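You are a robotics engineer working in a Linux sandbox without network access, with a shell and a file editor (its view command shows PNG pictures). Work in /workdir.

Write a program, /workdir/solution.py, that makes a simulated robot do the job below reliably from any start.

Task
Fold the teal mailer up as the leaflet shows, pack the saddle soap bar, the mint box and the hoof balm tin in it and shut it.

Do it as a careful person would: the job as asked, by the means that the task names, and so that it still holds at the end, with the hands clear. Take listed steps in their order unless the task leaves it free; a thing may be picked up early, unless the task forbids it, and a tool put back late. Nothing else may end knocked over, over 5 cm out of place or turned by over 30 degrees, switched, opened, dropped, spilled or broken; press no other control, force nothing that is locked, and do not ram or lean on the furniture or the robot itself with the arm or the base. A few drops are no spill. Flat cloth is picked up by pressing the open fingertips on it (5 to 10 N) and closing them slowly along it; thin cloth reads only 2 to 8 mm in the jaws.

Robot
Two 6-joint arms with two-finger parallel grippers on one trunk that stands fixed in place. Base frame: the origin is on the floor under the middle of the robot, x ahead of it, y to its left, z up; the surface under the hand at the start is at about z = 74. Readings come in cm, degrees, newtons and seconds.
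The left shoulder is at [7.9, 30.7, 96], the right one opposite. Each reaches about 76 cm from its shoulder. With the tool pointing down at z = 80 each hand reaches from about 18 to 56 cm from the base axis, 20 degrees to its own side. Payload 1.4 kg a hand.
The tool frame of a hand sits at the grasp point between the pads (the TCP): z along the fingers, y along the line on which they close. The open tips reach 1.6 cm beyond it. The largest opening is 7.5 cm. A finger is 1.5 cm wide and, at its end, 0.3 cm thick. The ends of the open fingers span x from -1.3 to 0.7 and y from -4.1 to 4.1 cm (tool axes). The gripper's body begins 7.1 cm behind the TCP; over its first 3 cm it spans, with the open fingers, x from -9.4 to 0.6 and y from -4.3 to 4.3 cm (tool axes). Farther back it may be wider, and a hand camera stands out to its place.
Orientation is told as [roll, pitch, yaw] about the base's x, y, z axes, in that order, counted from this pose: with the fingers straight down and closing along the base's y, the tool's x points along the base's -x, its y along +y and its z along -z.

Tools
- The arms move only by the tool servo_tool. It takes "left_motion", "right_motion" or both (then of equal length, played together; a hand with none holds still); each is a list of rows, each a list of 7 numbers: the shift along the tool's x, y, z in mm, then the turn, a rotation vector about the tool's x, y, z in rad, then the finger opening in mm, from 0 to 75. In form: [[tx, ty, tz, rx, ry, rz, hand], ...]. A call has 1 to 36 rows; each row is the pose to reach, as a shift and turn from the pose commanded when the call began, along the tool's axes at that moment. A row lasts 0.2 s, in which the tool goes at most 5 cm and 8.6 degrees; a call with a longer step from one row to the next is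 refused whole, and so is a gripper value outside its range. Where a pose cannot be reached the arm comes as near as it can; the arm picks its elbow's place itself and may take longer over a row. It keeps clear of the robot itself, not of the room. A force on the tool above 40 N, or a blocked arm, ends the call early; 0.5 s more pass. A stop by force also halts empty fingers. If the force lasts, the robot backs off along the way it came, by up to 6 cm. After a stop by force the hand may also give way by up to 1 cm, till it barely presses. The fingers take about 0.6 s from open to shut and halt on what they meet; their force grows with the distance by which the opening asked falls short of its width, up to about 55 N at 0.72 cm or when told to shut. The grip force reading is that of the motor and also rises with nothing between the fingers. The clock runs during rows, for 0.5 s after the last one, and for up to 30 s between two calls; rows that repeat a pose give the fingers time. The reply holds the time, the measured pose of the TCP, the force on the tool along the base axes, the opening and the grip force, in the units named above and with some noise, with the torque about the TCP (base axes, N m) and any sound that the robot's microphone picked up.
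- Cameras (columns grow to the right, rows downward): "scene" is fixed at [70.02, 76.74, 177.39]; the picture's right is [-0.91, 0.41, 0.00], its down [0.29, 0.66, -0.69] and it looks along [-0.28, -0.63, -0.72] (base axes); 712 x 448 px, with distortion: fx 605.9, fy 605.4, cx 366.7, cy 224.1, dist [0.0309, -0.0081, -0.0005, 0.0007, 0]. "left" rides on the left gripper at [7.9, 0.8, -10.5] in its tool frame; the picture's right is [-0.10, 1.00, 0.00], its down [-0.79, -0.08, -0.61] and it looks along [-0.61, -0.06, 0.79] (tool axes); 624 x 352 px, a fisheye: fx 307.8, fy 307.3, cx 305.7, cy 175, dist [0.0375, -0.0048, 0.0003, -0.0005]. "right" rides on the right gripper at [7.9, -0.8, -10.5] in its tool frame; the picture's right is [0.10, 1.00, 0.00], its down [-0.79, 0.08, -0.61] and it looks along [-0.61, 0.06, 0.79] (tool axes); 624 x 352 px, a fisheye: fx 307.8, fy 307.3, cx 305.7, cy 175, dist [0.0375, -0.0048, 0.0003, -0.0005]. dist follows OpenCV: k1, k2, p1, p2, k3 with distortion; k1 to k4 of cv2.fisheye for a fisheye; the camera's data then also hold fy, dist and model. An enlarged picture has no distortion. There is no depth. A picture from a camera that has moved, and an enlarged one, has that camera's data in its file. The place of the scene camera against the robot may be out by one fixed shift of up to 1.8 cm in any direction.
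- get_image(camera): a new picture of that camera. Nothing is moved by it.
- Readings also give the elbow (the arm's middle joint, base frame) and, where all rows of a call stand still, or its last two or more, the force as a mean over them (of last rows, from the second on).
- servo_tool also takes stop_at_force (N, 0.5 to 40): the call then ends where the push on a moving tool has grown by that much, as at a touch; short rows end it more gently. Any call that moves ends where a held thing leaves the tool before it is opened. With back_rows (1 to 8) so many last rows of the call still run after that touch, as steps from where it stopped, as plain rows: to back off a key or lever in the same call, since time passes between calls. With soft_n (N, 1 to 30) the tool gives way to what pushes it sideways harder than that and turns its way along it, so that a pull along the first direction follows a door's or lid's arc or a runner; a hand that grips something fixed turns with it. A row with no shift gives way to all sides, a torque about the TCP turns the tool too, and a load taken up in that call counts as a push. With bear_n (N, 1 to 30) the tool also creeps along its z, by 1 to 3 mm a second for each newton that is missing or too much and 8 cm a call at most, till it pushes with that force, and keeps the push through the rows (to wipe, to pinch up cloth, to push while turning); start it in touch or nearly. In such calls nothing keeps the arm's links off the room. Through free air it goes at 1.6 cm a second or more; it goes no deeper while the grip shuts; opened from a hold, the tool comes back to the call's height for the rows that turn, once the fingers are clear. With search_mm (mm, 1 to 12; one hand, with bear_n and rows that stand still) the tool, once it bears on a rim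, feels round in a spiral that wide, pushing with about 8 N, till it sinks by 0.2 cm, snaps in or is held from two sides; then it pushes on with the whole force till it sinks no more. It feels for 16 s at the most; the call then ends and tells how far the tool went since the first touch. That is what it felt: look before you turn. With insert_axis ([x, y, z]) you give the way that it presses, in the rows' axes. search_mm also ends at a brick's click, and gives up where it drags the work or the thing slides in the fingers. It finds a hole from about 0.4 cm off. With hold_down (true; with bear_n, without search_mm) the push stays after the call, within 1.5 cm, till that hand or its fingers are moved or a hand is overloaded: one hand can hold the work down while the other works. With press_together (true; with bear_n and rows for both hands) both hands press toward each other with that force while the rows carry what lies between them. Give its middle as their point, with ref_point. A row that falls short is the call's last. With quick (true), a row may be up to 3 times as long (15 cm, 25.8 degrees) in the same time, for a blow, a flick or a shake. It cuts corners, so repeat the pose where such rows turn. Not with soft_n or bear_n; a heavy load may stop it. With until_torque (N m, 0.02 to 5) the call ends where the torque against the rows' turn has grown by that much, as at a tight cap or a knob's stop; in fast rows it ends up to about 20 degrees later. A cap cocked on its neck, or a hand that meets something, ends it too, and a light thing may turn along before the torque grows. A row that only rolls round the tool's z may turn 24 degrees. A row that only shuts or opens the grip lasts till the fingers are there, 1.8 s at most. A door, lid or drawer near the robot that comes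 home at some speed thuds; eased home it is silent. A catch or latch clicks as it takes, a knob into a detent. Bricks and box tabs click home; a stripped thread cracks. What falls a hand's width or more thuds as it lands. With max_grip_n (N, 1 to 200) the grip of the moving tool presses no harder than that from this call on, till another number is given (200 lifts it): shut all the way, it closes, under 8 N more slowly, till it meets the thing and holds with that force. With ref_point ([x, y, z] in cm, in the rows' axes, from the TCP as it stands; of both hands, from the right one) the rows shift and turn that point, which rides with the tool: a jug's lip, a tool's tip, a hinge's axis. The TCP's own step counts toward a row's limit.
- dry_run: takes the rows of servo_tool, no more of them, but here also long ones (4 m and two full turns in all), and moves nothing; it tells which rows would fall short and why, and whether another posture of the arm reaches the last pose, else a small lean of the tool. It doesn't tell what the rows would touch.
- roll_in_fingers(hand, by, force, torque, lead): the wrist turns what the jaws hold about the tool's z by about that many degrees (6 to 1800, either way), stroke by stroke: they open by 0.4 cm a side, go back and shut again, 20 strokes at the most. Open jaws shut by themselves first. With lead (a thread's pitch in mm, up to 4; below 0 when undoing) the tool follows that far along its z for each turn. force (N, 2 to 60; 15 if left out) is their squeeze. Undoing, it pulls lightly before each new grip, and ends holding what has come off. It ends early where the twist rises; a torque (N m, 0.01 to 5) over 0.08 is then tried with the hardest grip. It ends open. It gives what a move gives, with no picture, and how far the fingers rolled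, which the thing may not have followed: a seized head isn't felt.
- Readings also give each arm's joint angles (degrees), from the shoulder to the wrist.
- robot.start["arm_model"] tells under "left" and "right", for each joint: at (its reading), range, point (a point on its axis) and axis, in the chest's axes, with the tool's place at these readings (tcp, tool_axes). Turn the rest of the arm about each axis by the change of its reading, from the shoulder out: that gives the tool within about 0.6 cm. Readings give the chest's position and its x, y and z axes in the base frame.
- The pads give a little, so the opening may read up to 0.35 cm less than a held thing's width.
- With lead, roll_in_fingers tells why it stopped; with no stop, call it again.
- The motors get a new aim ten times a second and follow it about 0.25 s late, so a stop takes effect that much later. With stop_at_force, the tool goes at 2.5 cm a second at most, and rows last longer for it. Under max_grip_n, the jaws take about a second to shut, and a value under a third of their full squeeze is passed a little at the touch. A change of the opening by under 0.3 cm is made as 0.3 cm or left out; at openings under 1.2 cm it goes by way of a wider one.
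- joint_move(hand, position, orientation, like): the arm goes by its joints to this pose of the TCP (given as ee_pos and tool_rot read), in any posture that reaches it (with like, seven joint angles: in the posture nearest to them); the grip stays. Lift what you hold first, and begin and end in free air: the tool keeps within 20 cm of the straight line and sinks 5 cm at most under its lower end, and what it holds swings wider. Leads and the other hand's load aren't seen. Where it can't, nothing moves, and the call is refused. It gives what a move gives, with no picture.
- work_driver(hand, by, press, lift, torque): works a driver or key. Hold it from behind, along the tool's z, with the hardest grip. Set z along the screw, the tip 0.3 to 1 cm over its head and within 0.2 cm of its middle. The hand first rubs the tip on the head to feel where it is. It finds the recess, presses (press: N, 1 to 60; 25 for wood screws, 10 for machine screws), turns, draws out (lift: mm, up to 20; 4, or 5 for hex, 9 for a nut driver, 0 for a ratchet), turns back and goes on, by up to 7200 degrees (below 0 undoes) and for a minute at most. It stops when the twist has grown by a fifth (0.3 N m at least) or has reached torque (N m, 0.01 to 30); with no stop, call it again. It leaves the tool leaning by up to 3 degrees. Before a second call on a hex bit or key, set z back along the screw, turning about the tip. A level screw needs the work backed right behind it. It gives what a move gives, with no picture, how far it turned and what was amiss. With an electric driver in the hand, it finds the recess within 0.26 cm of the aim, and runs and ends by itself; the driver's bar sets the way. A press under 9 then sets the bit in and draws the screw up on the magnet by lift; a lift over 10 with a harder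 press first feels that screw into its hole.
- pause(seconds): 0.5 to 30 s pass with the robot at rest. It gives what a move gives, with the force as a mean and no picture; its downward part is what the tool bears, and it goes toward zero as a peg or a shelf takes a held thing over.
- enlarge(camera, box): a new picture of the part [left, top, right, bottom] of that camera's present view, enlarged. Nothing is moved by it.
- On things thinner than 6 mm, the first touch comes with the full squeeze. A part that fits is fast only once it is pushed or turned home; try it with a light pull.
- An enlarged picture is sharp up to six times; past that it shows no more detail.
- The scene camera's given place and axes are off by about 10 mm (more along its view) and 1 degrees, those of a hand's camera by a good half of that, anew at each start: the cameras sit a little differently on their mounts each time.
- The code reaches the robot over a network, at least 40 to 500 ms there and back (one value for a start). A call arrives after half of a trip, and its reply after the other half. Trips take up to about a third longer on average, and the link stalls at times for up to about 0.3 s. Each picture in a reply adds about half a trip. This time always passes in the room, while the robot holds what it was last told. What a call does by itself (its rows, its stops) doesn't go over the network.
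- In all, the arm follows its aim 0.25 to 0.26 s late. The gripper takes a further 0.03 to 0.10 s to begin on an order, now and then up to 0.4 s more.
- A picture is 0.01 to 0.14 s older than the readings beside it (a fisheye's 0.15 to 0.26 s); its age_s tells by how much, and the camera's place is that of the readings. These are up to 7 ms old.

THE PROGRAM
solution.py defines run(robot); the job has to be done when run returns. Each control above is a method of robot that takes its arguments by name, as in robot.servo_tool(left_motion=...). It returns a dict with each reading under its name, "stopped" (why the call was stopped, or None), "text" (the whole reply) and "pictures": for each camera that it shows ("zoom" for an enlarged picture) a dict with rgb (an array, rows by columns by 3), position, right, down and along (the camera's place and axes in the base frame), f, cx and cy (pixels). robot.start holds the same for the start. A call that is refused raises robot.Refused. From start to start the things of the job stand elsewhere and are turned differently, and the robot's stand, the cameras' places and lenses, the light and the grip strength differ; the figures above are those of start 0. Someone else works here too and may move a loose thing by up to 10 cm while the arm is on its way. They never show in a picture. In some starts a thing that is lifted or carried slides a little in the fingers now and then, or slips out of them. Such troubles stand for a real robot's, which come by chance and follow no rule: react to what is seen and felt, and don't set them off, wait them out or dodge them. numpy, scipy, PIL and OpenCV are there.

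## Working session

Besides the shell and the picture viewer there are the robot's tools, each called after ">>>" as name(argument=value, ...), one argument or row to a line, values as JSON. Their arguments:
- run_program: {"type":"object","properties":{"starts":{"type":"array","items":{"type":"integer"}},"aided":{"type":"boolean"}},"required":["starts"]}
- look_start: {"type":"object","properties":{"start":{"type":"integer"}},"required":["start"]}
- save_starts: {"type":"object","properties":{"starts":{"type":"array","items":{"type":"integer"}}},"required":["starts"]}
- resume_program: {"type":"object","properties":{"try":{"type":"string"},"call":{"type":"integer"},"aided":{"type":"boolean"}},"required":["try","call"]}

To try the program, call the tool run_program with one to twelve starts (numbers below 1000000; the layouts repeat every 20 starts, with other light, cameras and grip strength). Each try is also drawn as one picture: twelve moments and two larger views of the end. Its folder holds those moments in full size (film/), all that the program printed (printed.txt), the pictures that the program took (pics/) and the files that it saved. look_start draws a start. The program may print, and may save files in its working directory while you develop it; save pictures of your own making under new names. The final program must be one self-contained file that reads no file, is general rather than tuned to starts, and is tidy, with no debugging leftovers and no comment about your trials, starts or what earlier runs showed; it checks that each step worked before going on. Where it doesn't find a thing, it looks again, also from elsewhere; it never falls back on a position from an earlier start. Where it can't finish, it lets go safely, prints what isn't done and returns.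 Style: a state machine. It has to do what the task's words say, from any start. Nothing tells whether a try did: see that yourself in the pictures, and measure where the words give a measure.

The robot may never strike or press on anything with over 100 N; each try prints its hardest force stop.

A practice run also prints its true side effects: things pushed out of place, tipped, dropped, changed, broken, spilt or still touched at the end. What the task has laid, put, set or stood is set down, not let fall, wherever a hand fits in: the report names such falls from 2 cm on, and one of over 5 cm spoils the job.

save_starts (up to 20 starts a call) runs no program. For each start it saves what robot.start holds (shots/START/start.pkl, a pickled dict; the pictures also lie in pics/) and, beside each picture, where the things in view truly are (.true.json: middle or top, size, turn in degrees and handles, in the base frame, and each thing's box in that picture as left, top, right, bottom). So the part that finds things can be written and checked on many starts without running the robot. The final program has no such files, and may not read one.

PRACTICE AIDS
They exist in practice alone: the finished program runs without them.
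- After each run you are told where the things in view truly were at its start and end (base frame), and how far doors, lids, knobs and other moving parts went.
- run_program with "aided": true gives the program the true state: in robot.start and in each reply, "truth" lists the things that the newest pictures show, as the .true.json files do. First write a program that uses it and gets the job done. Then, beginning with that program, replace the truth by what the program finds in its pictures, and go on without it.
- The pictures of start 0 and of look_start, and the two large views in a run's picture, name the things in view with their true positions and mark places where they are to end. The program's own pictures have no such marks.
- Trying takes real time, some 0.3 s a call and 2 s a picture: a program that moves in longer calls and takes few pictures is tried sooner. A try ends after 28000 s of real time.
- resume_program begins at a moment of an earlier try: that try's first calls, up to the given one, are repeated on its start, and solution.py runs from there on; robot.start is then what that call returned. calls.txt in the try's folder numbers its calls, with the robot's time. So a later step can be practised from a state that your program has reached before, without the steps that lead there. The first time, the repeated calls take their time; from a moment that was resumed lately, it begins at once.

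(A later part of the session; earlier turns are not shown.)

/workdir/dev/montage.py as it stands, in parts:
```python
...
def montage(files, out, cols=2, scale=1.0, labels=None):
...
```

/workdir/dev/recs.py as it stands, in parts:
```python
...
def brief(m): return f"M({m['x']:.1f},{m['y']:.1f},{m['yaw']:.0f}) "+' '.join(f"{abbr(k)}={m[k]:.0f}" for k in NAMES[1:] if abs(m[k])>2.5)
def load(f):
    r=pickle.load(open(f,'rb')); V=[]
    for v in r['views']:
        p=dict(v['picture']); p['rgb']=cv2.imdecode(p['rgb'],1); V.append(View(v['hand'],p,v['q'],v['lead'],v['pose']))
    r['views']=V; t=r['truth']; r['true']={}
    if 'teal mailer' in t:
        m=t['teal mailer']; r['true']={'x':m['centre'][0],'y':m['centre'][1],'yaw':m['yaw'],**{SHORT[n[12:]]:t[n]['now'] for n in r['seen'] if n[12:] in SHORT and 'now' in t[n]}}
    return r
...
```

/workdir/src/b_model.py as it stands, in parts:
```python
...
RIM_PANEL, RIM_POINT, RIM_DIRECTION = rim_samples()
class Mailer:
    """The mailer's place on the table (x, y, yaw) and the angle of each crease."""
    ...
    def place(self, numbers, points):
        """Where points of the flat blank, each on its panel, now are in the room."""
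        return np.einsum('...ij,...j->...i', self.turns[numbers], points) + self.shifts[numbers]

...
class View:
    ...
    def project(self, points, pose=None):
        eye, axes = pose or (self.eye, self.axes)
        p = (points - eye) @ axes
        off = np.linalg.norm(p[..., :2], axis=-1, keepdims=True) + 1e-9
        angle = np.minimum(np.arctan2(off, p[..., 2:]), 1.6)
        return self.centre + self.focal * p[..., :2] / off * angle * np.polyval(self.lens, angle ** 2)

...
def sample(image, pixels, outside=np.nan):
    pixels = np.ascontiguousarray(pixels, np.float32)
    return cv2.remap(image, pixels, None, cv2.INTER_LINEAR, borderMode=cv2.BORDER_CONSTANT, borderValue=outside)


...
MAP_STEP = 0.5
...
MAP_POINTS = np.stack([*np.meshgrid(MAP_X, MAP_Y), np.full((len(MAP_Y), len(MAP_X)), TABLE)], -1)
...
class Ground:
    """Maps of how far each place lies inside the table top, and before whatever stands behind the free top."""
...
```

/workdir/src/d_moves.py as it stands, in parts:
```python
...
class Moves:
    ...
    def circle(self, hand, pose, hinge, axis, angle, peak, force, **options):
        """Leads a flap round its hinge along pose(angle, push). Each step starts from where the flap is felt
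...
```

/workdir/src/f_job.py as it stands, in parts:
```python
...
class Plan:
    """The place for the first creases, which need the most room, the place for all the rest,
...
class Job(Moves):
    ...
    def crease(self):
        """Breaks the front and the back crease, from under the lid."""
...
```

>>> run_program(
  starts=[0,1,5,10,14,17],
  aided=true,
)

```text
start 0: the program ran to its end; ended at 608 s after 231 calls; force stops 1, the hardest at 42 N; side effects: prize mints on the floor; prize mints was dropped, not set down; picture: runs/086_start0/film.png
truly, at the start (base frame, cm): teal mailer middle [23.3, -9.7, 74.1], turned -127.0 degrees; saddle soap bar middle [62.7, 8.7, 74.9], turned -147.0 degrees; teal mailer inside top [23.6, -10.0, 74.3], turned -127.0 degrees; mint box middle [42.1, 12.4, 74.8], turned 122.0 degrees; hoof balm tin middle [26.0, -44.4, 74.9], turned 56.0 degrees; teal mailer right lid wing middle [30.1, -28.0, 74.1], turned to 0.0 degrees (shut 90.0, open 0.0); teal mailer right back ear middle [23.0, -23.6, 74.1], turned to 0.0 degrees (shut 90.0, open 0.0); teal mailer lid middle [36.4, -19.7, 74.1], turned to -0.0 degrees (shut 90.0, open 0.0); teal mailer back wall middle [29.9, -14.7, 74.1], turned to -0.0 degrees (shut 90.0, open 0.0); teal mailer tuck flap middle [42.6, -24.4, 74.1], turned to -0.0 degrees (shut 90.0, open 0.0); teal mailer right outer wall middle [15.8, -19.7, 74.1], turned to -0.0 degrees (shut 90.0, open 0.0); teal mailer right wall top middle [13.7, -22.5, 74.1], turned to -0.0 degrees (shut 90.0, open 0.0); teal mailer right inner wall middle [11.6, -25.2, 74.1], turned to -0.0 degrees (shut 90.0, open 0.0); teal mailer left lid wing middle [42.8, -11.3, 74.1], turned to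 0.0 degrees (shut 90.0, open 0.0); teal mailer left back ear middle [36.6, -5.7, 74.1], turned to 0.0 degrees (shut 90.0, open 0.0); mailer leaflet middle [58.2, -38.3, 87.3], turned -137.0 degrees
truly, at the end (base frame, cm): teal mailer middle [38.0, 6.1, 74.2], turned -92.0 degrees; saddle soap bar middle [54.3, 25.9, 74.9], turned 175.0 degrees; teal mailer inside top [38.4, 6.1, 74.3], turned -92.0 degrees; hoof balm tin middle [26.0, -44.4, 74.9], turned 56.0 degrees; teal mailer left front ear middle [30.5, 17.6, 75.2], turned to 0.7 degrees (shut 90.0, open 0.0); teal mailer right front ear middle [29.7, -4.9, 75.2], turned to -0.0 degrees (shut 90.0, open 0.0); teal mailer right wall top middle [37.5, -9.9, 74.2], turned to 0.1 degrees (shut 90.0, open 0.0); teal mailer right outer wall middle [37.6, -6.4, 74.2], turned to -0.0 degrees (shut 90.0, open 0.0); teal mailer left outer wall middle [38.5, 18.6, 74.2], turned to 0.0 degrees (shut 90.0, open 0.0); teal mailer left wall top middle [38.6, 22.1, 74.2], turned to 0.5 degrees (shut 90.0, open 0.0); teal mailer right inner wall middle [37.4, -13.3, 74.2], turned to 0.1 degrees (shut 90.0, open 0.0); teal mailer left inner wall middle [38.7, 25.5, 74.2], turned to 0.2 degrees (shut 90.0, open 0.0); teal mailer right back ear middle [45.6, -5.4, 75.3], turned to -0.5 degrees (shut 90.0, open 0.0); teal mailer left back ear middle [46.3, 17.1, 75.4], turned to 1.2 degrees (shut 90.0, open 0.0); teal mailer front wall middle [30.0, 6.4, 75.3], turned to 20.6 degrees (shut 90.0, open 0.0); teal mailer right lid wing middle [53.1, -4.9, 78.7], turned to 6.5 degrees (shut 90.0, open 0.0)
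truly, parts that move: teal mailer right lid wing turns from 90 (shut) to 0 (open) degrees: 0 at the start, 0 to 24.9 on the way, 6.5 at the end; teal mailer right back ear turns from 90 (shut) to 0 (open) degrees: 0 at the start, -1.9 to 4.2 on the way, -0.5 at the end; teal mailer lid turns from 90 (shut) to 0 (open) degrees: -0 at the start, -1.9 to 0.4 on the way, -0.7 at the end; teal mailer back wall turns from 90 (shut) to 0 (open) degrees: -0 at the start, -0.2 to 83.9 on the way, 22.2 at the end; teal mailer tuck flap turns from 90 (shut) to 0 (open) degrees: -0 at the start, -0 to 0.2 on the way, 0.2 at the end; teal mailer right outer wall turns from 90 (shut) to 0 (open) degrees: -0 at the start, -0.4 to 3.1 on the way, -0 at the end; teal mailer right wall top turns from 90 (shut) to 0 (open) degrees: -0 at the start, -0.1 to 0.2 on the way, 0.1 at the end; teal mailer right inner wall turns from 90 (shut) to 0 (open) degrees: -0 at the start, -0.1 to 0.1 on the way, 0.1 at the end

start 1: the program ran to its end; ended at 1117 s after 397 calls; force stops 0; side effects: none; picture: runs/086_start1/film.png
truly, at the start (base frame, cm): teal mailer middle [22.1, -4.3, 74.1], turned -105.0 degrees; saddle soap bar middle [38.5, 22.3, 74.9], turned -6.0 degrees; teal mailer inside top [22.5, -4.4, 74.3], turned -105.0 degrees; mint box middle [20.4, 25.9, 74.8], turned -141.0 degrees; hoof balm tin middle [37.0, -32.6, 74.9], turned 38.0 degrees; teal mailer left inner wall middle [27.1, 14.4, 74.1], turned to -0.0 degrees (shut 90.0, open 0.0); teal mailer left wall top middle [26.2, 11.1, 74.1], turned to -0.0 degrees (shut 90.0, open 0.0); teal mailer left outer wall middle [25.3, 7.8, 74.1], turned to -0.0 degrees (shut 90.0, open 0.0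); teal mailer left back ear middle [32.9, 4.5, 74.1], turned to 0.0 degrees (shut 90.0, open 0.0); teal mailer right back ear middle [27.2, -17.3, 74.1], turned to 0.0 degrees (shut 90.0, open 0.0); teal mailer right lid wing middle [35.4, -18.7, 74.1], turned to 0.0 degrees (shut 90.0, open 0.0); teal mailer back wall middle [30.2, -6.5, 74.1], turned to -0.0 degrees (shut 90.0, open 0.0); teal mailer lid middle [38.0, -8.5, 74.1], turned to -0.0 degrees (shut 90.0, open 0.0); teal mailer left front ear middle [17.1, 8.6, 74.1], turned to -0.0 degrees (shut 90.0, open 0.0); teal mailer left lid wing middle [40.7, 1.6, 74.1], turned to 0.0 degrees (shut 90.0, open 0.0); teal mailer right outer wall middle [19.0, -16.4, 74.1], turned to -0.0 degrees (shut 90.0, open 0.0)
truly, at the end (base frame, cm): teal mailer right wall top middle [39.6, -12.0, 80.5], turned to 81.0 degrees (shut 90.0, open 0.0); teal mailer left wall top middle [40.3, 6.0, 80.5], turned to 80.5 degrees (shut 90.0, open 0.0); teal mailer left lid wing middle [40.4, 5.3, 77.9], turned to 89.1 degrees (shut 90.0, open 0.0); teal mailer right lid wing middle [39.8, -11.0, 77.9], turned to 94.9 degrees (shut 90.0, open 0.0); teal mailer left outer wall middle [40.3, 6.4, 77.3], turned to 89.6 degrees (shut 90.0, open 0.0); teal mailer right outer wall middle [39.6, -12.3, 77.3], turned to 89.6 degrees (shut 90.0, open 0.0); teal mailer left inner wall middle [40.3, 5.7, 77.5], turned to 98.7 degrees (shut 90.0, open 0.0); teal mailer right inner wall middle [39.7, -11.6, 77.5], turned to 98.2 degrees (shut 90.0, open 0.0); teal mailer lid middle [40.0, -3.0, 80.2], turned to 91.3 degrees (shut 90.0, open 0.0); teal mailer front wall middle [34.8, -2.8, 77.3], turned to 89.2 degrees (shut 90.0, open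 0.0); mailer leaflet middle [68.7, -10.5, 87.3], turned -86.0 degrees
truly, parts that move: teal mailer left inner wall turns from 90 (shut) to 0 (open) degrees: -0 at the start, -0 to 100.1 on the way, 98.7 at the end; teal mailer left wall top turns from 90 (shut) to 0 (open) degrees: -0 at the start, -0 to 99.3 on the way, 80.5 at the end; teal mailer left outer wall turns from 90 (shut) to 0 (open) degrees: -0 at the start, -0 to 90.5 on the way, 89.6 at the end; teal mailer left back ear turns from 90 (shut) to 0 (open) degrees: 0 at the start, -69.6 to 164.3 on the way, 89.5 at the end; teal mailer right back ear turns from 90 (shut) to 0 (open) degrees: 0 at the start, -69.6 to 155.4 on the way, 89.5 at the end; teal mailer right lid wing turns from 90 (shut) to 0 (open) degrees: 0 at the start, 0 to 163.6 on the way, 94.9 at the end; teal mailer back wall turns from 90 (shut) to 0 (open) degrees: -0 at the start, -0.2 to 158.5 on the way, 91.2 at the end; teal mailer lid turns from 90 (shut) to 0 (open) degrees: -0 at the start, -84.6 to 91.5 on the way, 91.3 at the end

start 5: the program ran to its end; ended at 1202 s after 467 calls; force stops 1, the hardest at 40 N; side effects: none; picture: runs/086_start5/film.png
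truly, at the start (base frame, cm): teal mailer middle [28.3, 13.3, 74.1], turned -108.0 degrees; saddle soap bar middle [25.3, 42.3, 74.9], turned 120.0 degrees; teal mailer inside top [28.7, 13.2, 74.3], turned -108.0 degrees; mint box middle [46.2, 44.2, 74.8], turned 177.0 degrees; hoof balm tin middle [38.7, -12.9, 74.9], turned -73.0 degrees; teal mailer right outer wall middle [24.4, 1.4, 74.1], turned to -0.0 degrees (shut 90.0, open 0.0); teal mailer left front ear middle [24.1, 26.5, 74.1], turned to -0.0 degrees (shut 90.0, open 0.0); teal mailer right wall top middle [23.3, -1.9, 74.1], turned to -0.0 degrees (shut 90.0, open 0.0); teal mailer right back ear middle [32.6, 0.0, 74.1], turned to 0.0 degrees (shut 90.0, open 0.0); teal mailer right inner wall middle [22.3, -5.1, 74.1], turned to -0.0 degrees (shut 90.0, open 0.0); teal mailer left wall top middle [33.4, 28.5, 74.1], turned to -0.0 degrees (shut 90.0, open 0.0); teal mailer left outer wall middle [32.3, 25.2, 74.1], turned to -0.0 degrees (shut 90.0, open 0.0); teal mailer left inner wall middle [34.4, 31.7, 74.1], turned to -0.0 degrees (shut 90.0, open 0.0); teal mailer right front ear middle [17.1, 5.2, 74.1], turned to -0.0 degrees (shut 90.0, open 0.0); teal mailer right lid wing middle [40.6, -1.9, 74.1], turned to 0.0 degrees (shut 90.0, open 0.0); teal mailer back wall middle [36.2, 10.7, 74.1], turned to -0.0 degrees (shut 90.0, open 0.0)
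truly, at the end (base frame, cm): teal mailer left wall top middle [39.4, 8.5, 80.5], turned to 80.6 degrees (shut 90.0, open 0.0); teal mailer right wall top middle [40.6, -9.5, 80.5], turned to 83.4 degrees (shut 90.0, open 0.0); teal mailer left lid wing middle [39.6, 7.6, 77.9], turned to 91.2 degrees (shut 90.0, open 0.0); teal mailer left outer wall middle [39.4, 8.8, 77.3], turned to 89.6 degrees (shut 90.0, open 0.0); teal mailer left inner wall middle [39.4, 8.1, 77.5], turned to 98.7 degrees (shut 90.0, open 0.0); teal mailer right lid wing middle [40.7, -8.7, 77.9], turned to 89.1 degrees (shut 90.0, open 0.0); teal mailer right outer wall middle [40.6, -9.9, 77.3], turned to 89.6 degrees (shut 90.0, open 0.0); teal mailer right inner wall middle [40.6, -9.1, 77.5], turned to 95.9 degrees (shut 90.0, open 0.0); teal mailer lid middle [40.0, -0.5, 80.2], turned to 91.4 degrees (shut 90.0, open 0.0); teal mailer front wall middle [34.8, -0.9, 77.3], turned to 89.2 degrees (shut 90.0, open 0.0); teal mailer back wall middle [45.1, -0.2, 77.3], turned to 91.2 degrees (shut 90.0, open 0.0); mailer leaflet middle [73.8, 5.1, 87.3], turned -91.0 degrees
truly, parts that move: teal mailer right outer wall turns from 90 (shut) to 0 (open) degrees: -0 at the start, -0 to 90.4 on the way, 89.6 at the end; teal mailer left front ear turns from 90 (shut) to 0 (open) degrees: -0 at the start, -4.8 to 172 on the way, 89.5 at the end; teal mailer right wall top turns from 90 (shut) to 0 (open) degrees: -0 at the start, -0 to 99.5 on the way, 83.4 at the end; teal mailer right back ear turns from 90 (shut) to 0 (open) degrees: 0 at the start, -69.1 to 155.6 on the way, 89.5 at the end; teal mailer right inner wall turns from 90 (shut) to 0 (open) degrees: -0 at the start, -0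 to 108.2 on the way, 95.9 at the end; teal mailer left wall top turns from 90 (shut) to 0 (open) degrees: -0 at the start, -0 to 99.3 on the way, 80.6 at the end; teal mailer left outer wall turns from 90 (shut) to 0 (open) degrees: -0 at the start, -0 to 90.6 on the way, 89.6 at the end; teal mailer left inner wall turns from 90 (shut) to 0 (open) degrees: -0 at the start, -0 to 103.9 on the way, 98.7 at the end

start 10: the program ran to its end; ended at 373 s after 159 calls; force stops 0; side effects: none; picture: runs/086_start10/film.png
truly, at the start (base frame, cm): teal mailer middle [37.2, 0.3, 74.1], turned -128.0 degrees; saddle soap bar middle [48.9, 30.4, 74.9], turned 56.0 degrees; teal mailer inside top [37.5, 0.1, 74.3], turned -128.0 degrees; mint box middle [60.0, 27.3, 74.8], turned 177.0 degrees; hoof balm tin middle [60.9, -21.6, 74.9], turned 68.0 degrees; teal mailer right outer wall middle [29.5, -9.5, 74.1], turned to -0.0 degrees (shut 90.0, open 0.0); teal mailer right wall top middle [27.3, -12.2, 74.1], turned to -0.0 degrees (shut 90.0, open 0.0); teal mailer right front ear middle [23.8, -3.5, 74.1], turned to -0.0 degrees (shut 90.0, open 0.0); teal mailer right inner wall middle [25.2, -14.9, 74.1], turned to -0.0 degrees (shut 90.0, open 0.0); teal mailer right back ear middle [36.7, -13.5, 74.1], turned to 0.0 degrees (shut 90.0, open 0.0); teal mailer front wall middle [30.7, 5.5, 74.1], turned to 0.0 degrees (shut 90.0, open 0.0); teal mailer back wall middle [43.7, -4.8, 74.1], turned to -0.0 degrees (shut 90.0, open 0.0); teal mailer right lid wing middle [43.6, -18.1, 74.1], turned to 0.0 degrees (shut 90.0, open 0.0); teal mailer lid middle [50.1, -9.8, 74.1], turned to -0.0 degrees (shut 90.0, open 0.0); teal mailer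 left front ear middle [37.8, 14.2, 74.1], turned to -0.0 degrees (shut 90.0, open 0.0); teal mailer left outer wall middle [45.0, 10.2, 74.1], turned to -0.0 degrees (shut 90.0, open 0.0)
truly, at the end (base frame, cm): teal mailer middle [38.9, 2.4, 74.2], turned -90.0 degrees; saddle soap bar middle [48.9, 30.4, 74.9], turned 56.0 degrees; teal mailer inside top [39.3, 2.4, 74.3], turned -90.0 degrees; mint box middle [60.0, 27.3, 74.8], turned 177.0 degrees; hoof balm tin middle [58.1, -26.0, 74.9], turned 64.0 degrees; teal mailer right wall top middle [38.9, -13.6, 74.2], turned to 0.3 degrees (shut 90.0, open 0.0); teal mailer right outer wall middle [38.9, -10.1, 74.2], turned to -0.0 degrees (shut 90.0, open 0.0); teal mailer right front ear middle [30.7, -8.9, 74.2], turned to 0.0 degrees (shut 90.0, open 0.0); teal mailer left front ear middle [30.7, 13.6, 74.2], turned to 0.3 degrees (shut 90.0, open 0.0); teal mailer right inner wall middle [38.9, -17.0, 74.2], turned to -0.0 degrees (shut 90.0, open 0.0); teal mailer left wall top middle [38.8, 18.4, 74.2], turned to 0.1 degrees (shut 90.0, open 0.0); teal mailer left outer wall middle [38.8, 14.9, 74.2], turned to 0.4 degrees (shut 90.0, open 0.0); teal mailer left inner wall middle [38.8, 21.8, 74.2], turned to 0.0 degrees (shut 90.0, open 0.0); teal mailer right back ear middle [47.0, -8.9, 74.2], turned to 0.0 degrees (shut 90.0, open 0.0); teal mailer left back ear middle [47.0, 13.6, 74.2], turned to 0.4 degrees (shut 90.0, open 0.0); teal mailer front wall middle [30.6, 2.4, 74.2], turned to 0.0 degrees (shut 90.0, open 0.0)
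truly, parts that move: teal mailer right outer wall turns from 90 (shut) to 0 (open) degrees: -0 at the start, -0 to -0 on the way, -0 at the end; teal mailer right wall top turns from 90 (shut) to 0 (open) degrees: -0 at the start, -0 to 0.4 on the way, 0.3 at the end; teal mailer right front ear turns from 90 (shut) to 0 (open) degrees: -0 at the start, -0 to -0 on the way, 0 at the end; teal mailer right inner wall turns from 90 (shut) to 0 (open) degrees: -0 at the start, -0 to -0 on the way, -0 at the end; teal mailer right back ear turns from 90 (shut) to 0 (open) degrees: 0 at the start, 0 to 0 on the way, 0 at the end; teal mailer front wall turns from 90 (shut) to 0 (open) degrees: 0 at the start, 0 to 0 on the way, 0 at the end; teal mailer back wall turns from 90 (shut) to 0 (open) degrees: -0 at the start, -0.1 to -0 on the way, -0 at the end; teal mailer right lid wing turns from 90 (shut) to 0 (open) degrees: 0 at the start, 0 to 8.5 on the way, 0.2 at the end

start 14: the program ran to its end; ended at 996 s after 374 calls; force stops 0; side effects: none; picture: runs/086_start14/film.png
truly, at the start (base frame, cm): teal mailer middle [25.6, 11.7, 74.1], turned -61.0 degrees; saddle soap bar middle [40.1, 39.2, 74.9], turned 44.0 degrees; teal mailer inside top [25.9, 11.9, 74.3], turned -61.0 degrees; mint box middle [56.0, 42.5, 74.8], turned -89.0 degrees; hoof balm tin middle [21.3, -24.8, 74.9], turned -38.0 degrees; teal mailer right outer wall middle [31.6, 0.7, 74.1], turned to -0.0 degrees (shut 90.0, open 0.0); teal mailer right front ear middle [23.9, -2.1, 74.1], turned to -0.0 degrees (shut 90.0, open 0.0); teal mailer right wall top middle [33.3, -2.3, 74.1], turned to -0.0 degrees (shut 90.0, open 0.0); teal mailer right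 inner wall middle [34.9, -5.3, 74.1], turned to -0.0 degrees (shut 90.0, open 0.0); teal mailer front wall middle [18.3, 7.7, 74.1], turned to 0.0 degrees (shut 90.0, open 0.0); teal mailer right back ear middle [38.1, 5.8, 74.1], turned to 0.0 degrees (shut 90.0, open 0.0); teal mailer left lid wing middle [34.8, 28.8, 74.1], turned to 0.0 degrees (shut 90.0, open 0.0); teal mailer back wall middle [32.8, 15.7, 74.1], turned to -0.0 degrees (shut 90.0, open 0.0); teal mailer left back ear middle [27.2, 25.5, 74.1], turned to 0.0 degrees (shut 90.0, open 0.0); teal mailer lid middle [39.9, 19.6, 74.1], turned to -0.0 degrees (shut 90.0, open 0.0); teal mailer right lid wing middle [45.0, 10.4, 74.1], turned to 0.0 degrees (shut 90.0, open 0.0)
truly, at the end (base frame, cm): teal mailer middle [36.8, 2.0, 74.1], turned -89.0 degrees; saddle soap bar middle [40.1, 39.2, 74.9], turned 44.0 degrees; teal mailer inside top [37.2, 2.0, 74.3], turned -89.0 degrees; mint box middle [56.0, 42.5, 74.8], turned -89.0 degrees; hoof balm tin middle [21.3, -24.8, 74.9], turned -38.0 degrees; teal mailer right wall top middle [37.0, -7.1, 80.5], turned to 80.8 degrees (shut 90.0, open 0.0); teal mailer left inner wall middle [36.4, 16.1, 78.8], turned to 67.1 degrees (shut 90.0, open 0.0); teal mailer left lid wing middle [45.1, 12.7, 84.1], turned to 1.0 degrees (shut 90.0, open 0.0); teal mailer right lid wing middle [45.3, -8.3, 84.4], turned to 9.9 degrees (shut 90.0, open 0.0); teal mailer left front ear middle [33.7, 11.0, 77.1], turned to 87.1 degrees (shut 90.0, open 0.0); teal mailer right outer wall middle [37.0, -7.4, 77.3], turned to 89.6 degrees (shut 90.0, open 0.0); teal mailer right inner wall middle [37.0, -6.7, 77.5], turned to 98.5 degrees (shut 90.0, open 0.0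); teal mailer left wall top middle [36.4, 17.6, 76.0], turned to 41.6 degrees (shut 90.0, open 0.0); teal mailer left back ear middle [39.5, 11.1, 77.2], turned to 88.1 degrees (shut 90.0, open 0.0); teal mailer left outer wall middle [36.5, 14.4, 74.9], turned to 14.4 degrees (shut 90.0, open 0.0); teal mailer lid middle [45.4, 2.2, 84.1], turned to -42.0 degrees (shut 90.0, open 0.0)
truly, parts that move: teal mailer right outer wall turns from 90 (shut) to 0 (open) degrees: -0 at the start, -0.1 to 90.7 on the way, 89.6 at the end; teal mailer right front ear turns from 90 (shut) to 0 (open) degrees: -0 at the start, -40.6 to 172 on the way, 89.5 at the end; teal mailer right wall top turns from 90 (shut) to 0 (open) degrees: -0 at the start, -0 to 98.3 on the way, 80.8 at the end; teal mailer right inner wall turns from 90 (shut) to 0 (open) degrees: -0 at the start, -0 to 105.2 on the way, 98.5 at the end; teal mailer front wall turns from 90 (shut) to 0 (open) degrees: 0 at the start, 0 to 150.1 on the way, 91.1 at the end; teal mailer right back ear turns from 90 (shut) to 0 (open) degrees: 0 at the start, -60.6 to 148 on the way, 89.5 at the end; teal mailer left lid wing turns from 90 (shut) to 0 (open) degrees: 0 at the start, 0 to 2.5 on the way, 1 at the end; teal mailer back wall turns from 90 (shut) to 0 (open) degrees: -0 at the start, -0.2 to 155.9 on the way, 89.3 at the end

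start 17: the program ran to its end; ended at 1237 s after 460 calls; force stops 0; side effects: none; picture: runs/086_start17/film.png
truly, at the start (base frame, cm): teal mailer middle [41.3, 3.2, 74.1], turned -95.0 degrees; saddle soap bar middle [66.3, 24.6, 74.9], turned -105.0 degrees; teal mailer inside top [41.7, 3.1, 74.3], turned -95.0 degrees; mint box middle [42.4, 34.7, 74.8], turned 145.0 degrees; hoof balm tin middle [41.2, -30.2, 74.9], turned -155.0 degrees; teal mailer right front ear middle [32.2, -7.3, 74.1], turned to -0.0 degrees (shut 90.0, open 0.0); teal mailer right outer wall middle [40.2, -9.3, 74.1], turned to -0.0 degrees (shut 90.0, open 0.0); teal mailer right wall top middle [39.9, -12.8, 74.1], turned to -0.0 degrees (shut 90.0, open 0.0); teal mailer right inner wall middle [39.6, -16.1, 74.1], turned to -0.0 degrees (shut 90.0, open 0.0); teal mailer front wall middle [33.1, 3.9, 74.1], turned to 0.0 degrees (shut 90.0, open 0.0); teal mailer right back ear middle [48.5, -8.7, 74.1], turned to 0.0 degrees (shut 90.0, open 0.0); teal mailer back wall middle [49.6, 2.5, 74.1], turned to -0.0 degrees (shut 90.0, open 0.0); teal mailer left front ear middle [34.1, 15.1, 74.1], turned to -0.0 degrees (shut 90.0, open 0.0); teal mailer right lid wing middle [56.8, -8.7, 74.1], turned to 0.0 degrees (shut 90.0, open 0.0); teal mailer left outer wall middle [42.4, 15.6, 74.1], turned to -0.0 degrees (shut 90.0, open 0.0); teal mailer lid middle [57.7, 1.8, 74.1], turned to -0.0 degrees (shut 90.0, open 0.0)
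truly, at the end (base frame, cm): saddle soap bar middle [43.6, 3.6, 75.2], turned 177.0 degrees; mint box middle [43.4, -0.6, 75.1], turned 177.0 degrees; hoof balm tin middle [41.9, -5.1, 75.2], turned -67.0 degrees; teal mailer left wall top middle [43.1, 7.9, 80.5], turned to 80.7 degrees (shut 90.0, open 0.0); teal mailer right wall top middle [42.9, -10.2, 80.5], turned to 84.0 degrees (shut 90.0, open 0.0); teal mailer left lid wing middle [42.7, 6.7, 79.9], turned to 98.4 degrees (shut 90.0, open 0.0); teal mailer right lid wing middle [42.5, -9.4, 79.8], turned to 88.6 degrees (shut 90.0, open 0.0); teal mailer left outer wall middle [43.1, 8.2, 77.3], turned to 89.6 degrees (shut 90.0, open 0.0); teal mailer right outer wall middle [42.9, -10.5, 77.3], turned to 89.6 degrees (shut 90.0, open 0.0); teal mailer tuck flap middle [38.3, -1.1, 80.8], turned to 103.6 degrees (shut 90.0, open 0.0); teal mailer lid middle [43.3, -1.2, 82.0], turned to 70.4 degrees (shut 90.0, open 0.0); teal mailer front wall middle [37.8, -1.1, 77.3], turned to 89.3 degrees (shut 90.0, open 0.0)
truly, parts that move: teal mailer right front ear turns from 90 (shut) to 0 (open) degrees: -0 at the start, -37.7 to 166 on the way, 89.5 at the end; teal mailer right outer wall turns from 90 (shut) to 0 (open) degrees: -0 at the start, -0 to 90.4 on the way, 89.6 at the end; teal mailer right wall top turns from 90 (shut) to 0 (open) degrees: -0 at the start, -0 to 99.2 on the way, 84 at the end; teal mailer right inner wall turns from 90 (shut) to 0 (open) degrees: -0 at the start, -0 to 105.1 on the way, 95.3 at the end; teal mailer front wall turns from 90 (shut) to 0 (open) degrees: 0 at the start, 0 to 149.4 on the way, 89.3 at the end; teal mailer right back ear turns from 90 (shut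) to 0 (open) degrees: 0 at the start, -71.3 to 146 on the way, 89.5 at the end; teal mailer back wall turns from 90 (shut) to 0 (open) degrees: -0 at the start, -0.2 to 159 on the way, 91 at the end; teal mailer left front ear turns from 90 (shut) to 0 (open) degrees: -0 at the start, -37.7 to 168.9 on the way, 89.5 at the end
```

```bash
cd /workdir && python3 dev/sum.py 086
```

```text
086_start0
 0 survey: cal7/10[ 0.19 -0.2 -2.71] s(64,7) m(43,11) b(25,-45) places M(38.5,0.0,-90)  M(38.5,4.0,-90)  right | 16 park bar: s(59,17) s(56,24) | 32 park box: m(43,11) [! 43 None ['heard: thud']] m- m- m- m- m- park mint box - the mint box is not in sight  | 61 shift: M(35.4,-1.7,-99) | 69 shift: M(37.8,-0.4,-94) | 76 calibrate: cal18/18[ 0.36 -1.44 -2.53] M(38.0,-1.1,-95) | 119 shift: M(38.4,-0.3,-92)
 126 crease: front20 back37 rw10 | 155 shift: M(38.7,3.1,-90) | 162 back_wall: [! 169 stopped in row 6 (left hand): the force on the tool passed its limit at 42 N (the readings are from afte] back_wall - stopped in row 6 (left hand): the force on the tool passed its limit at 42 N (the readings are from after the stop); the commanded pose is now the measured one lid-10 lbe-5 rbe-13 a0.13 ERR front+17 lfe+76 lo+51 rfe-15 rbe-14 rw-50 PERR[5.64, -8.04, 35.67] | 173 shift: M(30.6,3.3,-90) a0.19 ERR front+31 back+14 lfe-21 lbe+60 lo+13 rbe+123 rw+29 PERR[-2.01, -4.53, 31.68] | 180 shift: M(33.3,7.5,-125) a0.31 ERR front+45 lfe-31 lo+14 lt+97 rfe+37 rbe-31 rw-32 PERR[-0.88, -1.49, -0.15] | 187 shift: shift - the front wall is not in the fingers M(34.3,9.6,-125) a0.58 ERR front+54 lfe+9 rfe+8 PERR[0.16, 0.66, -0.19] | 195 shift: shift - the front wall is not in the fingers M(34.2,9.5,-125) | 203 shift: M(37.9,5.3,-102) | 210 shift: M(38.3,4.9,-97) | 217 shift: M(38.4,4.9,-97) | 224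 shift: M(38.6,4.6,-95) Not done: shift and what follows it. end 231 t607
086_start1
 0 survey: cal7/10[-0.25 0.46 0.81] s(38,23) m(20,26) b(37,-32) places M(30.5,0.0,-90)  M(38.5,-2.0,-90)  right | 16 park bar: s(38,23) s(45,35) | 30 park tin: b(37,-32) b(41,-39) | 44 shift: M(29.1,-1.4,-93) | 51 calibrate: cal18/18[-0.54 0.42 0.4 ] M(29.0,-1.5,-94)
 94 crease: front20 back37 rw11 | 122 shift: M(35.7,-1.6,-93) | 129 shift: M(37.7,-1.7,-92) | 136 back_wall: back88 lid-39 lbe-41 rbe-41 | 153 front_wall: front88 back88 lfe-20 rfe-19
 165 ears left: front88 back81 lfe100 lbe97 rfe-20 rbe-38 | 185 ears right: front88 back68 lfe102 lbe97 rfe101 rbe92 | 205 side right: click M(40.6,-1.7,-94) front88 back89 | 233 side left: click M(41.3,-2.7,-95) front90 back90 | 258 shift: M(39.1,-2.1,-90)
 268 pack bar: s(44,35) s(-4.5,1.8) lid-51
 286 pack box: m(31,31) m(30,31) m(0.9,1.7) lid-52
 306 pack tin: b(41,-39) b(40,-39) b(4.4,-0.3) lid-50
 329 tuck: lid-5 tuck79 rw97 | 364 wing left: lid-16 tuck81 lw89 rw97 | 383 close: M(39.4,-2.7,-91) back92 lid87 tuck105 lw90 rw90 end 397 t1116
086_start10
 0 survey: cal9/10[-0.31 -2.02 -3.3 ] s(51,28) m(61,24) b(59,-25) places M(38.5,0.0,-90)  M(38.5,0.0,-90)  right | 16 park tin: b(59,-25) b(56,-29) | 30 shift: M(38.5,0.2,-105) | 37 shift: M(38.4,0.3,-97) | 44 shift: M(38.4,0.3,-95) | 51 shift: M(38.4,0.3,-95) | 58 shift: M(38.4,0.3,-94) | 65 calibrate: cal18/18[-0.52 -2.14 -3.49] M(38.3,0.3,-95) | 108 shift: M(38.3,0.2,-94)
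 115 crease: [! 122 stopped in row 6 (right hand): the arm was blocked (hand on something outside)] crease - stopped in row 6 (right hand): the arm was blocked (hand on something outside); the commanded pose is now the measured one 
 126 crease: [! 133 stopped in row 6 (right hand): the arm was blocked (hand on something outside)] crease - stopped in row 6 (right hand): the arm was blocked (hand on something outside); the commanded pose is now the measured one 
 137 crease: [! 144 stopped in row 6 (right hand): the arm was blocked (hand on something outside)] crease - stopped in row 6 (right hand): the arm was blocked (hand on something outside); the commanded pose is now the measured one 
 148 crease: [! 155 stopped in row 6 (right hand): the arm was blocked (hand on something outside)] crease - stopped in row 6 (right hand): the arm was blocked (hand on something outside); the commanded pose is now the measured one  Not done: crease and what follows it. end 159 t373
086_start14
 0 survey: cal9/10[ 0.71 -0.24 -0.3 ] s(41,39) m(57,42) b(22,-25) places M(34.5,2.0,-90)  M(38.5,0.0,-90)  right | 16 shift: M(33.9,3.8,-87) | 24 calibrate: cal18/18[ 0.41 -0.42 -0.88] M(33.7,3.6,-87)
 67 crease: front19 back36 rw12 | 96 shift: M(37.8,1.0,-88) | 103 back_wall: back85 lid-35 lbe-33 rbe-33 | 120 front_wall: front88 back86 lfe-18 rfe-18
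 132 ears left: front87 back78 lfe97 lbe21 rfe-18 rbe-29 | 152 ears left: front88 back77 lfe96 lbe20 rfe-18 rbe-29 | 167 ears left: front87 back77 lfe95 lbe95 rfe-19 rbe-26 | 182 ears right: front88 back66 lfe97 lbe95 rfe104 rbe87 | 202 shift: M(38.8,-0.3,-90) | 212 side right: M(39.3,0.4,-90) front89 back87 ro91 rt91 | 241 lock right: click  | 251 side left: M(39.7,-0.0,-89) front89 back90 lo92 ro91 rt91 ERR lt+20 li-19 | 277 lock left: ERR li-13 | 287 side left: M(38.5,-5.3,-91) front88 back90 lo19 li87 ro91 rt91 ERR lt-33 li+31 | 313 shift: M(38.8,-0.1,-91) ERR lt-31 li+29 | 323 side left: M(37.7,1.1,-90) front90 back91 lo10 lt23 li83 ro91 rt91 a0.68 ERR lt-18 li+16 | 349 side left: M(37.3,1.5,-89) front90 back91 lo20 li103 ro91 rt91 ERR lt-38 li+36 Not done: side left and what follows it. end 374 t996
086_start17
 0 survey: cal9/10[-0.1  0.52 1.03] s(66,25) m(42,35) b(41,-29) places M(38.5,0.0,-90)  M(38.5,0.0,-90)  right | 16 park box: m(42,35) m(43,37) | 30 park tin: b(42,-30) b(45,-37) | 44 shift: M(39.5,1.0,-93) | 51 calibrate: cal18/18[-0.63 0.41 1.36] M(39.1,1.0,-93)
 94 crease: front20 back37 rw11 | 123 back_wall: back88 lid-38 lbe-42 rbe-43 | 140 shift: M(39.2,0.4,-93) | 147 front_wall: front87 back88 lfe-18 rfe-18
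 159 ears left: front88 back81 lfe98 lbe97 rfe-19 rbe-40 | 179 ears right: front88 back68 lfe99 lbe96 rfe102 rbe86 | 199 shift: M(39.4,-0.0,-90) | 209 side right: click M(40.2,0.4,-89) front89 back89 | 238 side left: click M(40.9,-0.1,-89) front89 back90 | 263 shift: M(38.9,-0.2,-91)
 273 pack bar: s(59,34) s(58,33) s(-3.7,2.3 f0.48) lid-45
 293 pack box: m(42,37) m(1.2,1.7) lid-51
 311 pack tin: b(44,-37) b(4.5,-0.3) lid-50
 334 tuck: lid-8 tuck98 lw99 rw6 | 371 wing right: lid-17 tuck97 lw100 rw82 | 389 close: M(41.3,-0.9,-90) back93 lid44 tuck102 lw97 rw87 | 405 close: M(42.5,-0.7,-90) back93 lid69 tuck113 lw85 rw90 ERR lw-13 | 420 press: back93 lid68 tuck114 lw81 rw100 ERR lw-17 rw+11 | 430 press: back93 lid69 tuck109 lw90 rw90 ERR lw-8 | 440 press: back93 lid71 tuck111 lw90 rw90 ERR lw-8 | 450 press: back93 lid69 tuck112 lw90 rw90 ERR lw-8 Not done: press and what follows it. end 460 t1236
086_start5
 0 survey: cal8/10[ 0.01 -0.08 -0.84] s(26,41) m(47,44) b(38,-13) places M(35.5,0.0,-90)  M(38.5,0.0,-90)  right | 16 park tin: b(38,-13) b(39,-12) b(50,-29) | 30 shift: M(33.7,3.5,-102) | 37 shift: M(35.2,1.4,-95) | 44 shift: M(35.5,0.9,-94) | 51 calibrate: cal17/18[-0.19 -0.06 -0.71] M(35.4,1.0,-94)
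 94 crease: front20 back37 rw12 | 123 shift: M(38.0,0.3,-91) | 130 back_wall: back87 lid-38 lbe-38 rbe-39 | 147 front_wall: [! 151 stopped in row 18 (right hand): the force on the tool passed its limit at 40 N (the readings are from af] front_wall - stopped in row 18 (right hand): the force on the tool passed its limit at 40 N (the readings are from after the stop); the commanded pose is now the measured one front20 back87 lfe4 rfe3 | 155 front_wall: front81 back87
 167 ears left: front81 back80 lfe102 lbe6 rbe-37 | 187 ears left: front82 back79 lfe102 lbe96 rbe-37 | 202 ears right: front82 back66 lfe99 lbe96 rfe102 rbe92 ERR rfe+9 | 222 side right: M(38.5,0.6,-89) front82 back88 ro92 rt91 ERR rt+15 ri-13 | 251 lock right: ERR rt+16 ri-54 | 262 side right: click M(38.6,0.6,-87) front90 back90 ro92 | 287 lock right:  | 297 side left: click M(39.2,0.2,-86) front89 back90 ro92
 323 pack bar: s(25,42 f0.36) s(25,42) s(-4.6,0.8) lid-52
 341 pack box: m(46,44) m(0.8,1.4) lid-51
 359 pack tin: b(50,-30) b(4.7,-0.3) lid-50
 382 tuck: lid-5 tuck83 lw92 rw6 | 418 wing right: lid-21 tuck84 lw92 rw45 | 436 wing right: lid-24 tuck85 lw92 rw86 | 453 close: M(39.8,-0.7,-87) back92 lid91 tuck90 lw90 rw90 end 467 t1202
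```

```bash
cd /workdir
head -30 runs/086_start0/log.txt | cut -c1-200; sed -n '30,46p' runs/086_start0/calls.txt | cut -c1-200
```

```text
0 t0 survey
  cal 7 of 10 M(23.5,-9.9,-130)  off [ 0.19 -0.2  -2.71]
  find soap [63.95  6.8 ] 31 f0.75 err [ 1.25 -1.9 ]
  find mint [43.1 11.4] 120 f0.86 err [ 1. -1.]
  find balm [ 25.15 -45.05] 0 f0.76 err [-0.85 -0.65]
  places M(38.5,0.0,-90)  M(38.5,4.0,-90)  right
16 t28 park saddle soap bar
  find soap [59.2  17.25] 32 f0.89 err [ 1.3  -1.75]
  find soap [59.2 17. ] 31 f0.89 err [ 1.3 -2. ]
  find soap [55.55 24.15] -8 f0.89 err [ 1.25 -1.75]
32 t73 park mint box
  find mint [43.05 11.15] 120 f0.90 err [ 0.95 -1.25]
  find mint [43.1 11. ] 119 f0.93 err [ 1.  -1.4]
   ! 43 None ['heard: thud']
  find mint None
  find mint None
  find mint None
  find mint None
  find mint None
park mint box - the mint box is not in sight
  saw a0.83 M(23.6,-9.9,-130)  | [0.09 0.01 0.09] 
61 t129 shift
  saw a0.90 M(35.4,-1.7,-99) lfe=3 | [ 0.   -0.32  0.34] 
69 t159 shift
  saw a0.88 M(37.8,-0.4,-94) lfe=3 lbe=3 | [-0.   -0.48  0.59] 
76 t181 calibrate
  cal 18 of 18 M(38.0,-1.1,-95) lfe=3 lbe=3 off [ 0.36 -1.44 -2.53]
  saw a0.88 M(38.0,-1.1,-95)  | [-0.01  0.01 -0.14] 
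119 t272 shift
  saw a0.89 M(38.4,-0.3,-92)  | [ 0.08  0.01 -0.04] 
30 71.0 s servo_tool
31 71.3 s get_image
32 72.9 s servo_tool
33 75.4 s servo_tool
34 79.1 s servo_tool
35 79.4 s get_image
36 82.5 s servo_tool
37 82.8 s get_image
38 84.8 s servo_tool
39 88.0 s servo_tool
40 89.2 s servo_tool
41 94.3 s servo_tool
42 96.8 s servo_tool
43 98.4 s servo_tool
44 101.4 s servo_tool
45 101.7 s get_image
46 106.6 s servo_tool
```

View /workdir/runs/086_start0/film.png

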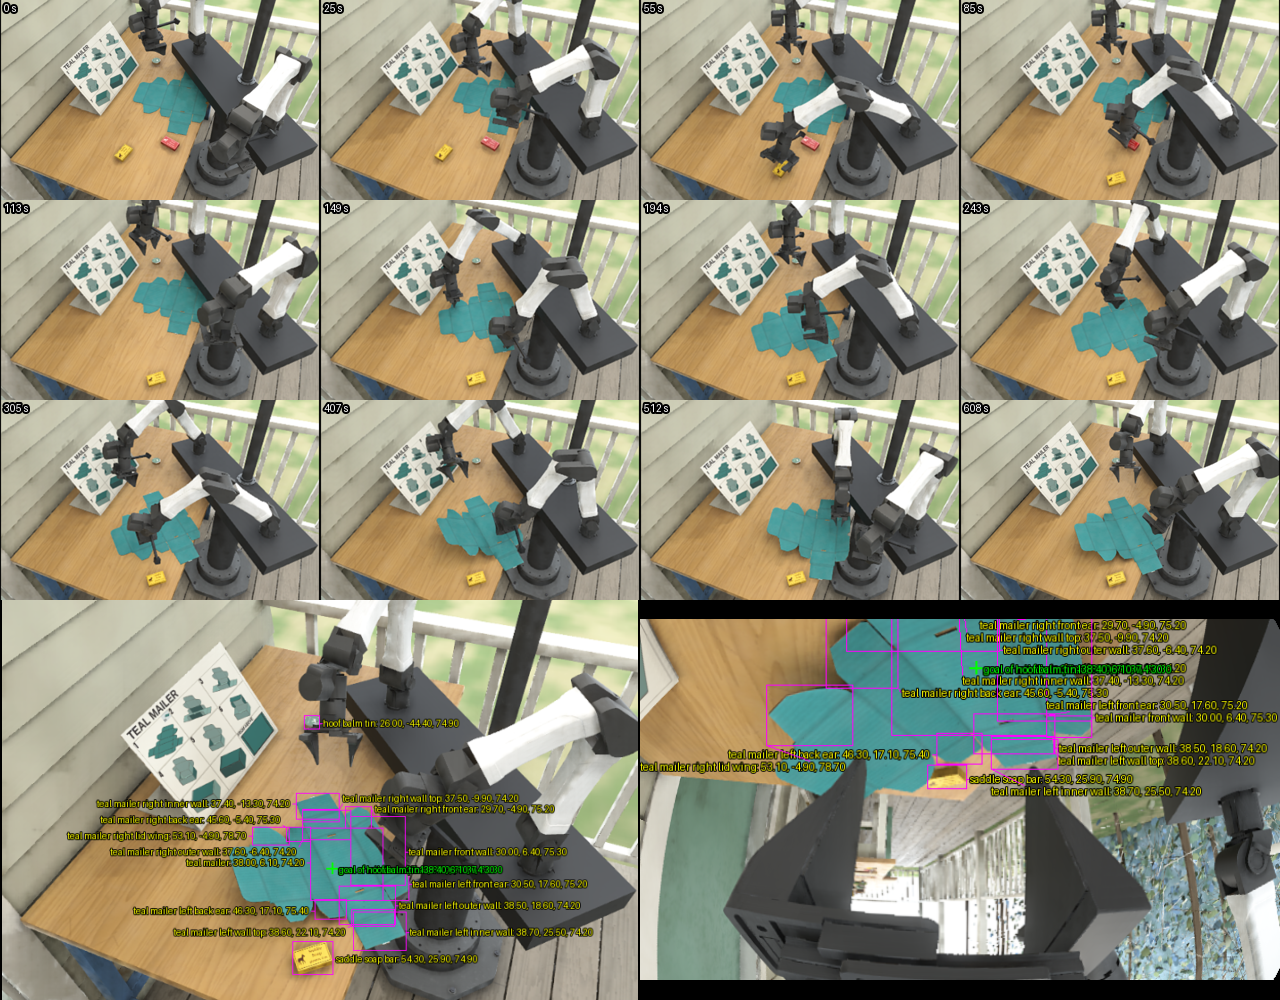

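```bash
cd /workdir && export OMP_NUM_THREADS=1 && cat > dev/gr.py <<'E'
"""gr.py RUN...: top views with the table map"""
exec(open('/workdir/dev/recs.py').read())
def survey(d):
    r=load(sorted(glob.glob(d+'/rec_*_findh.pkl'))[0]); return r['views'],Mailer(r['mailer']),r
def top(views,z=2.4):
    P=cv2.resize(MAP_POINTS,None,fx=z,fy=z); S=[]
    for v in views:
        px=v.project(P); im=sample(v.rgb[...,::-1].astype(np.float32),px,(np.nan,)*3); im[sample(v.hidden,px,1)>.5]=np.nan
        w=np.exp(-np.linalg.norm(P-v.eye,axis=-1)/5)[...,None]*np.isfinite(im); S.append((np.nan_to_num(im)*w,w))
    return (sum(a for a,_ in S)/(sum(w for _,w in S)+1e-20)).astype(np.uint8)
if __name__=='__main__':
  I=[];L=[];z=2.4
  for a in sys.argv[1:]:
    for d in sorted(glob.glob(f'/workdir/runs/{a}*')):
        V,m,r=survey(d); g=Ground(V,m); im=top(V); pl=Plan(g)
        for lay,c in ((g.room,(255,0,0)),(g.table,(0,0,255))):
            cv2.drawContours(im,cv2.findContours((cv2.resize(lay,None,fx=z,fy=z)>0).astype(np.uint8),cv2.RETR_LIST,cv2.CHAIN_APPROX_NONE)[0],-1,c,1)
        for q,c in ((pl.first,(255,255,255)),(pl.work,(0,255,255))):
            for p in q.place(RIM_PANEL[::6],RIM_POINT[::6]): cv2.circle(im,tuple(int(x) for x in (p[:2]-MAP_POINTS[0,0,:2])/MAP_STEP*z),0,c,-1)
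        I.append(np.ascontiguousarray(im[::-1].transpose(1,0,2)[::-1,::-1][:, ::-1])); L.append(d[14:]); print(d[14:],brief(pl.first),brief(pl.work),pl.lead)
  montage(I,'/workdir/view/a.png',2 if len(I)<5 else 3,1 if len(I)<5 else .85,L)
E
python3 dev/gr.py 086 083
```

```text
086_start0 M(38.5,0.0,-90)  M(38.5,4.0,-90)  right
086_start1 M(30.5,0.0,-90)  M(38.5,-2.0,-90)  right
086_start10 M(38.5,0.0,-90)  M(38.5,0.0,-90)  right
086_start14 M(34.5,2.0,-90)  M(38.5,0.0,-90)  right
086_start17 M(38.5,0.0,-90)  M(38.5,0.0,-90)  right
086_start5 M(35.5,0.0,-90)  M(38.5,0.0,-90)  right
083_start2 M(36.5,0.0,-90)  M(38.5,0.0,-90)  right
083_start7 M(38.5,0.0,-90)  M(38.5,0.0,-90)  right
```

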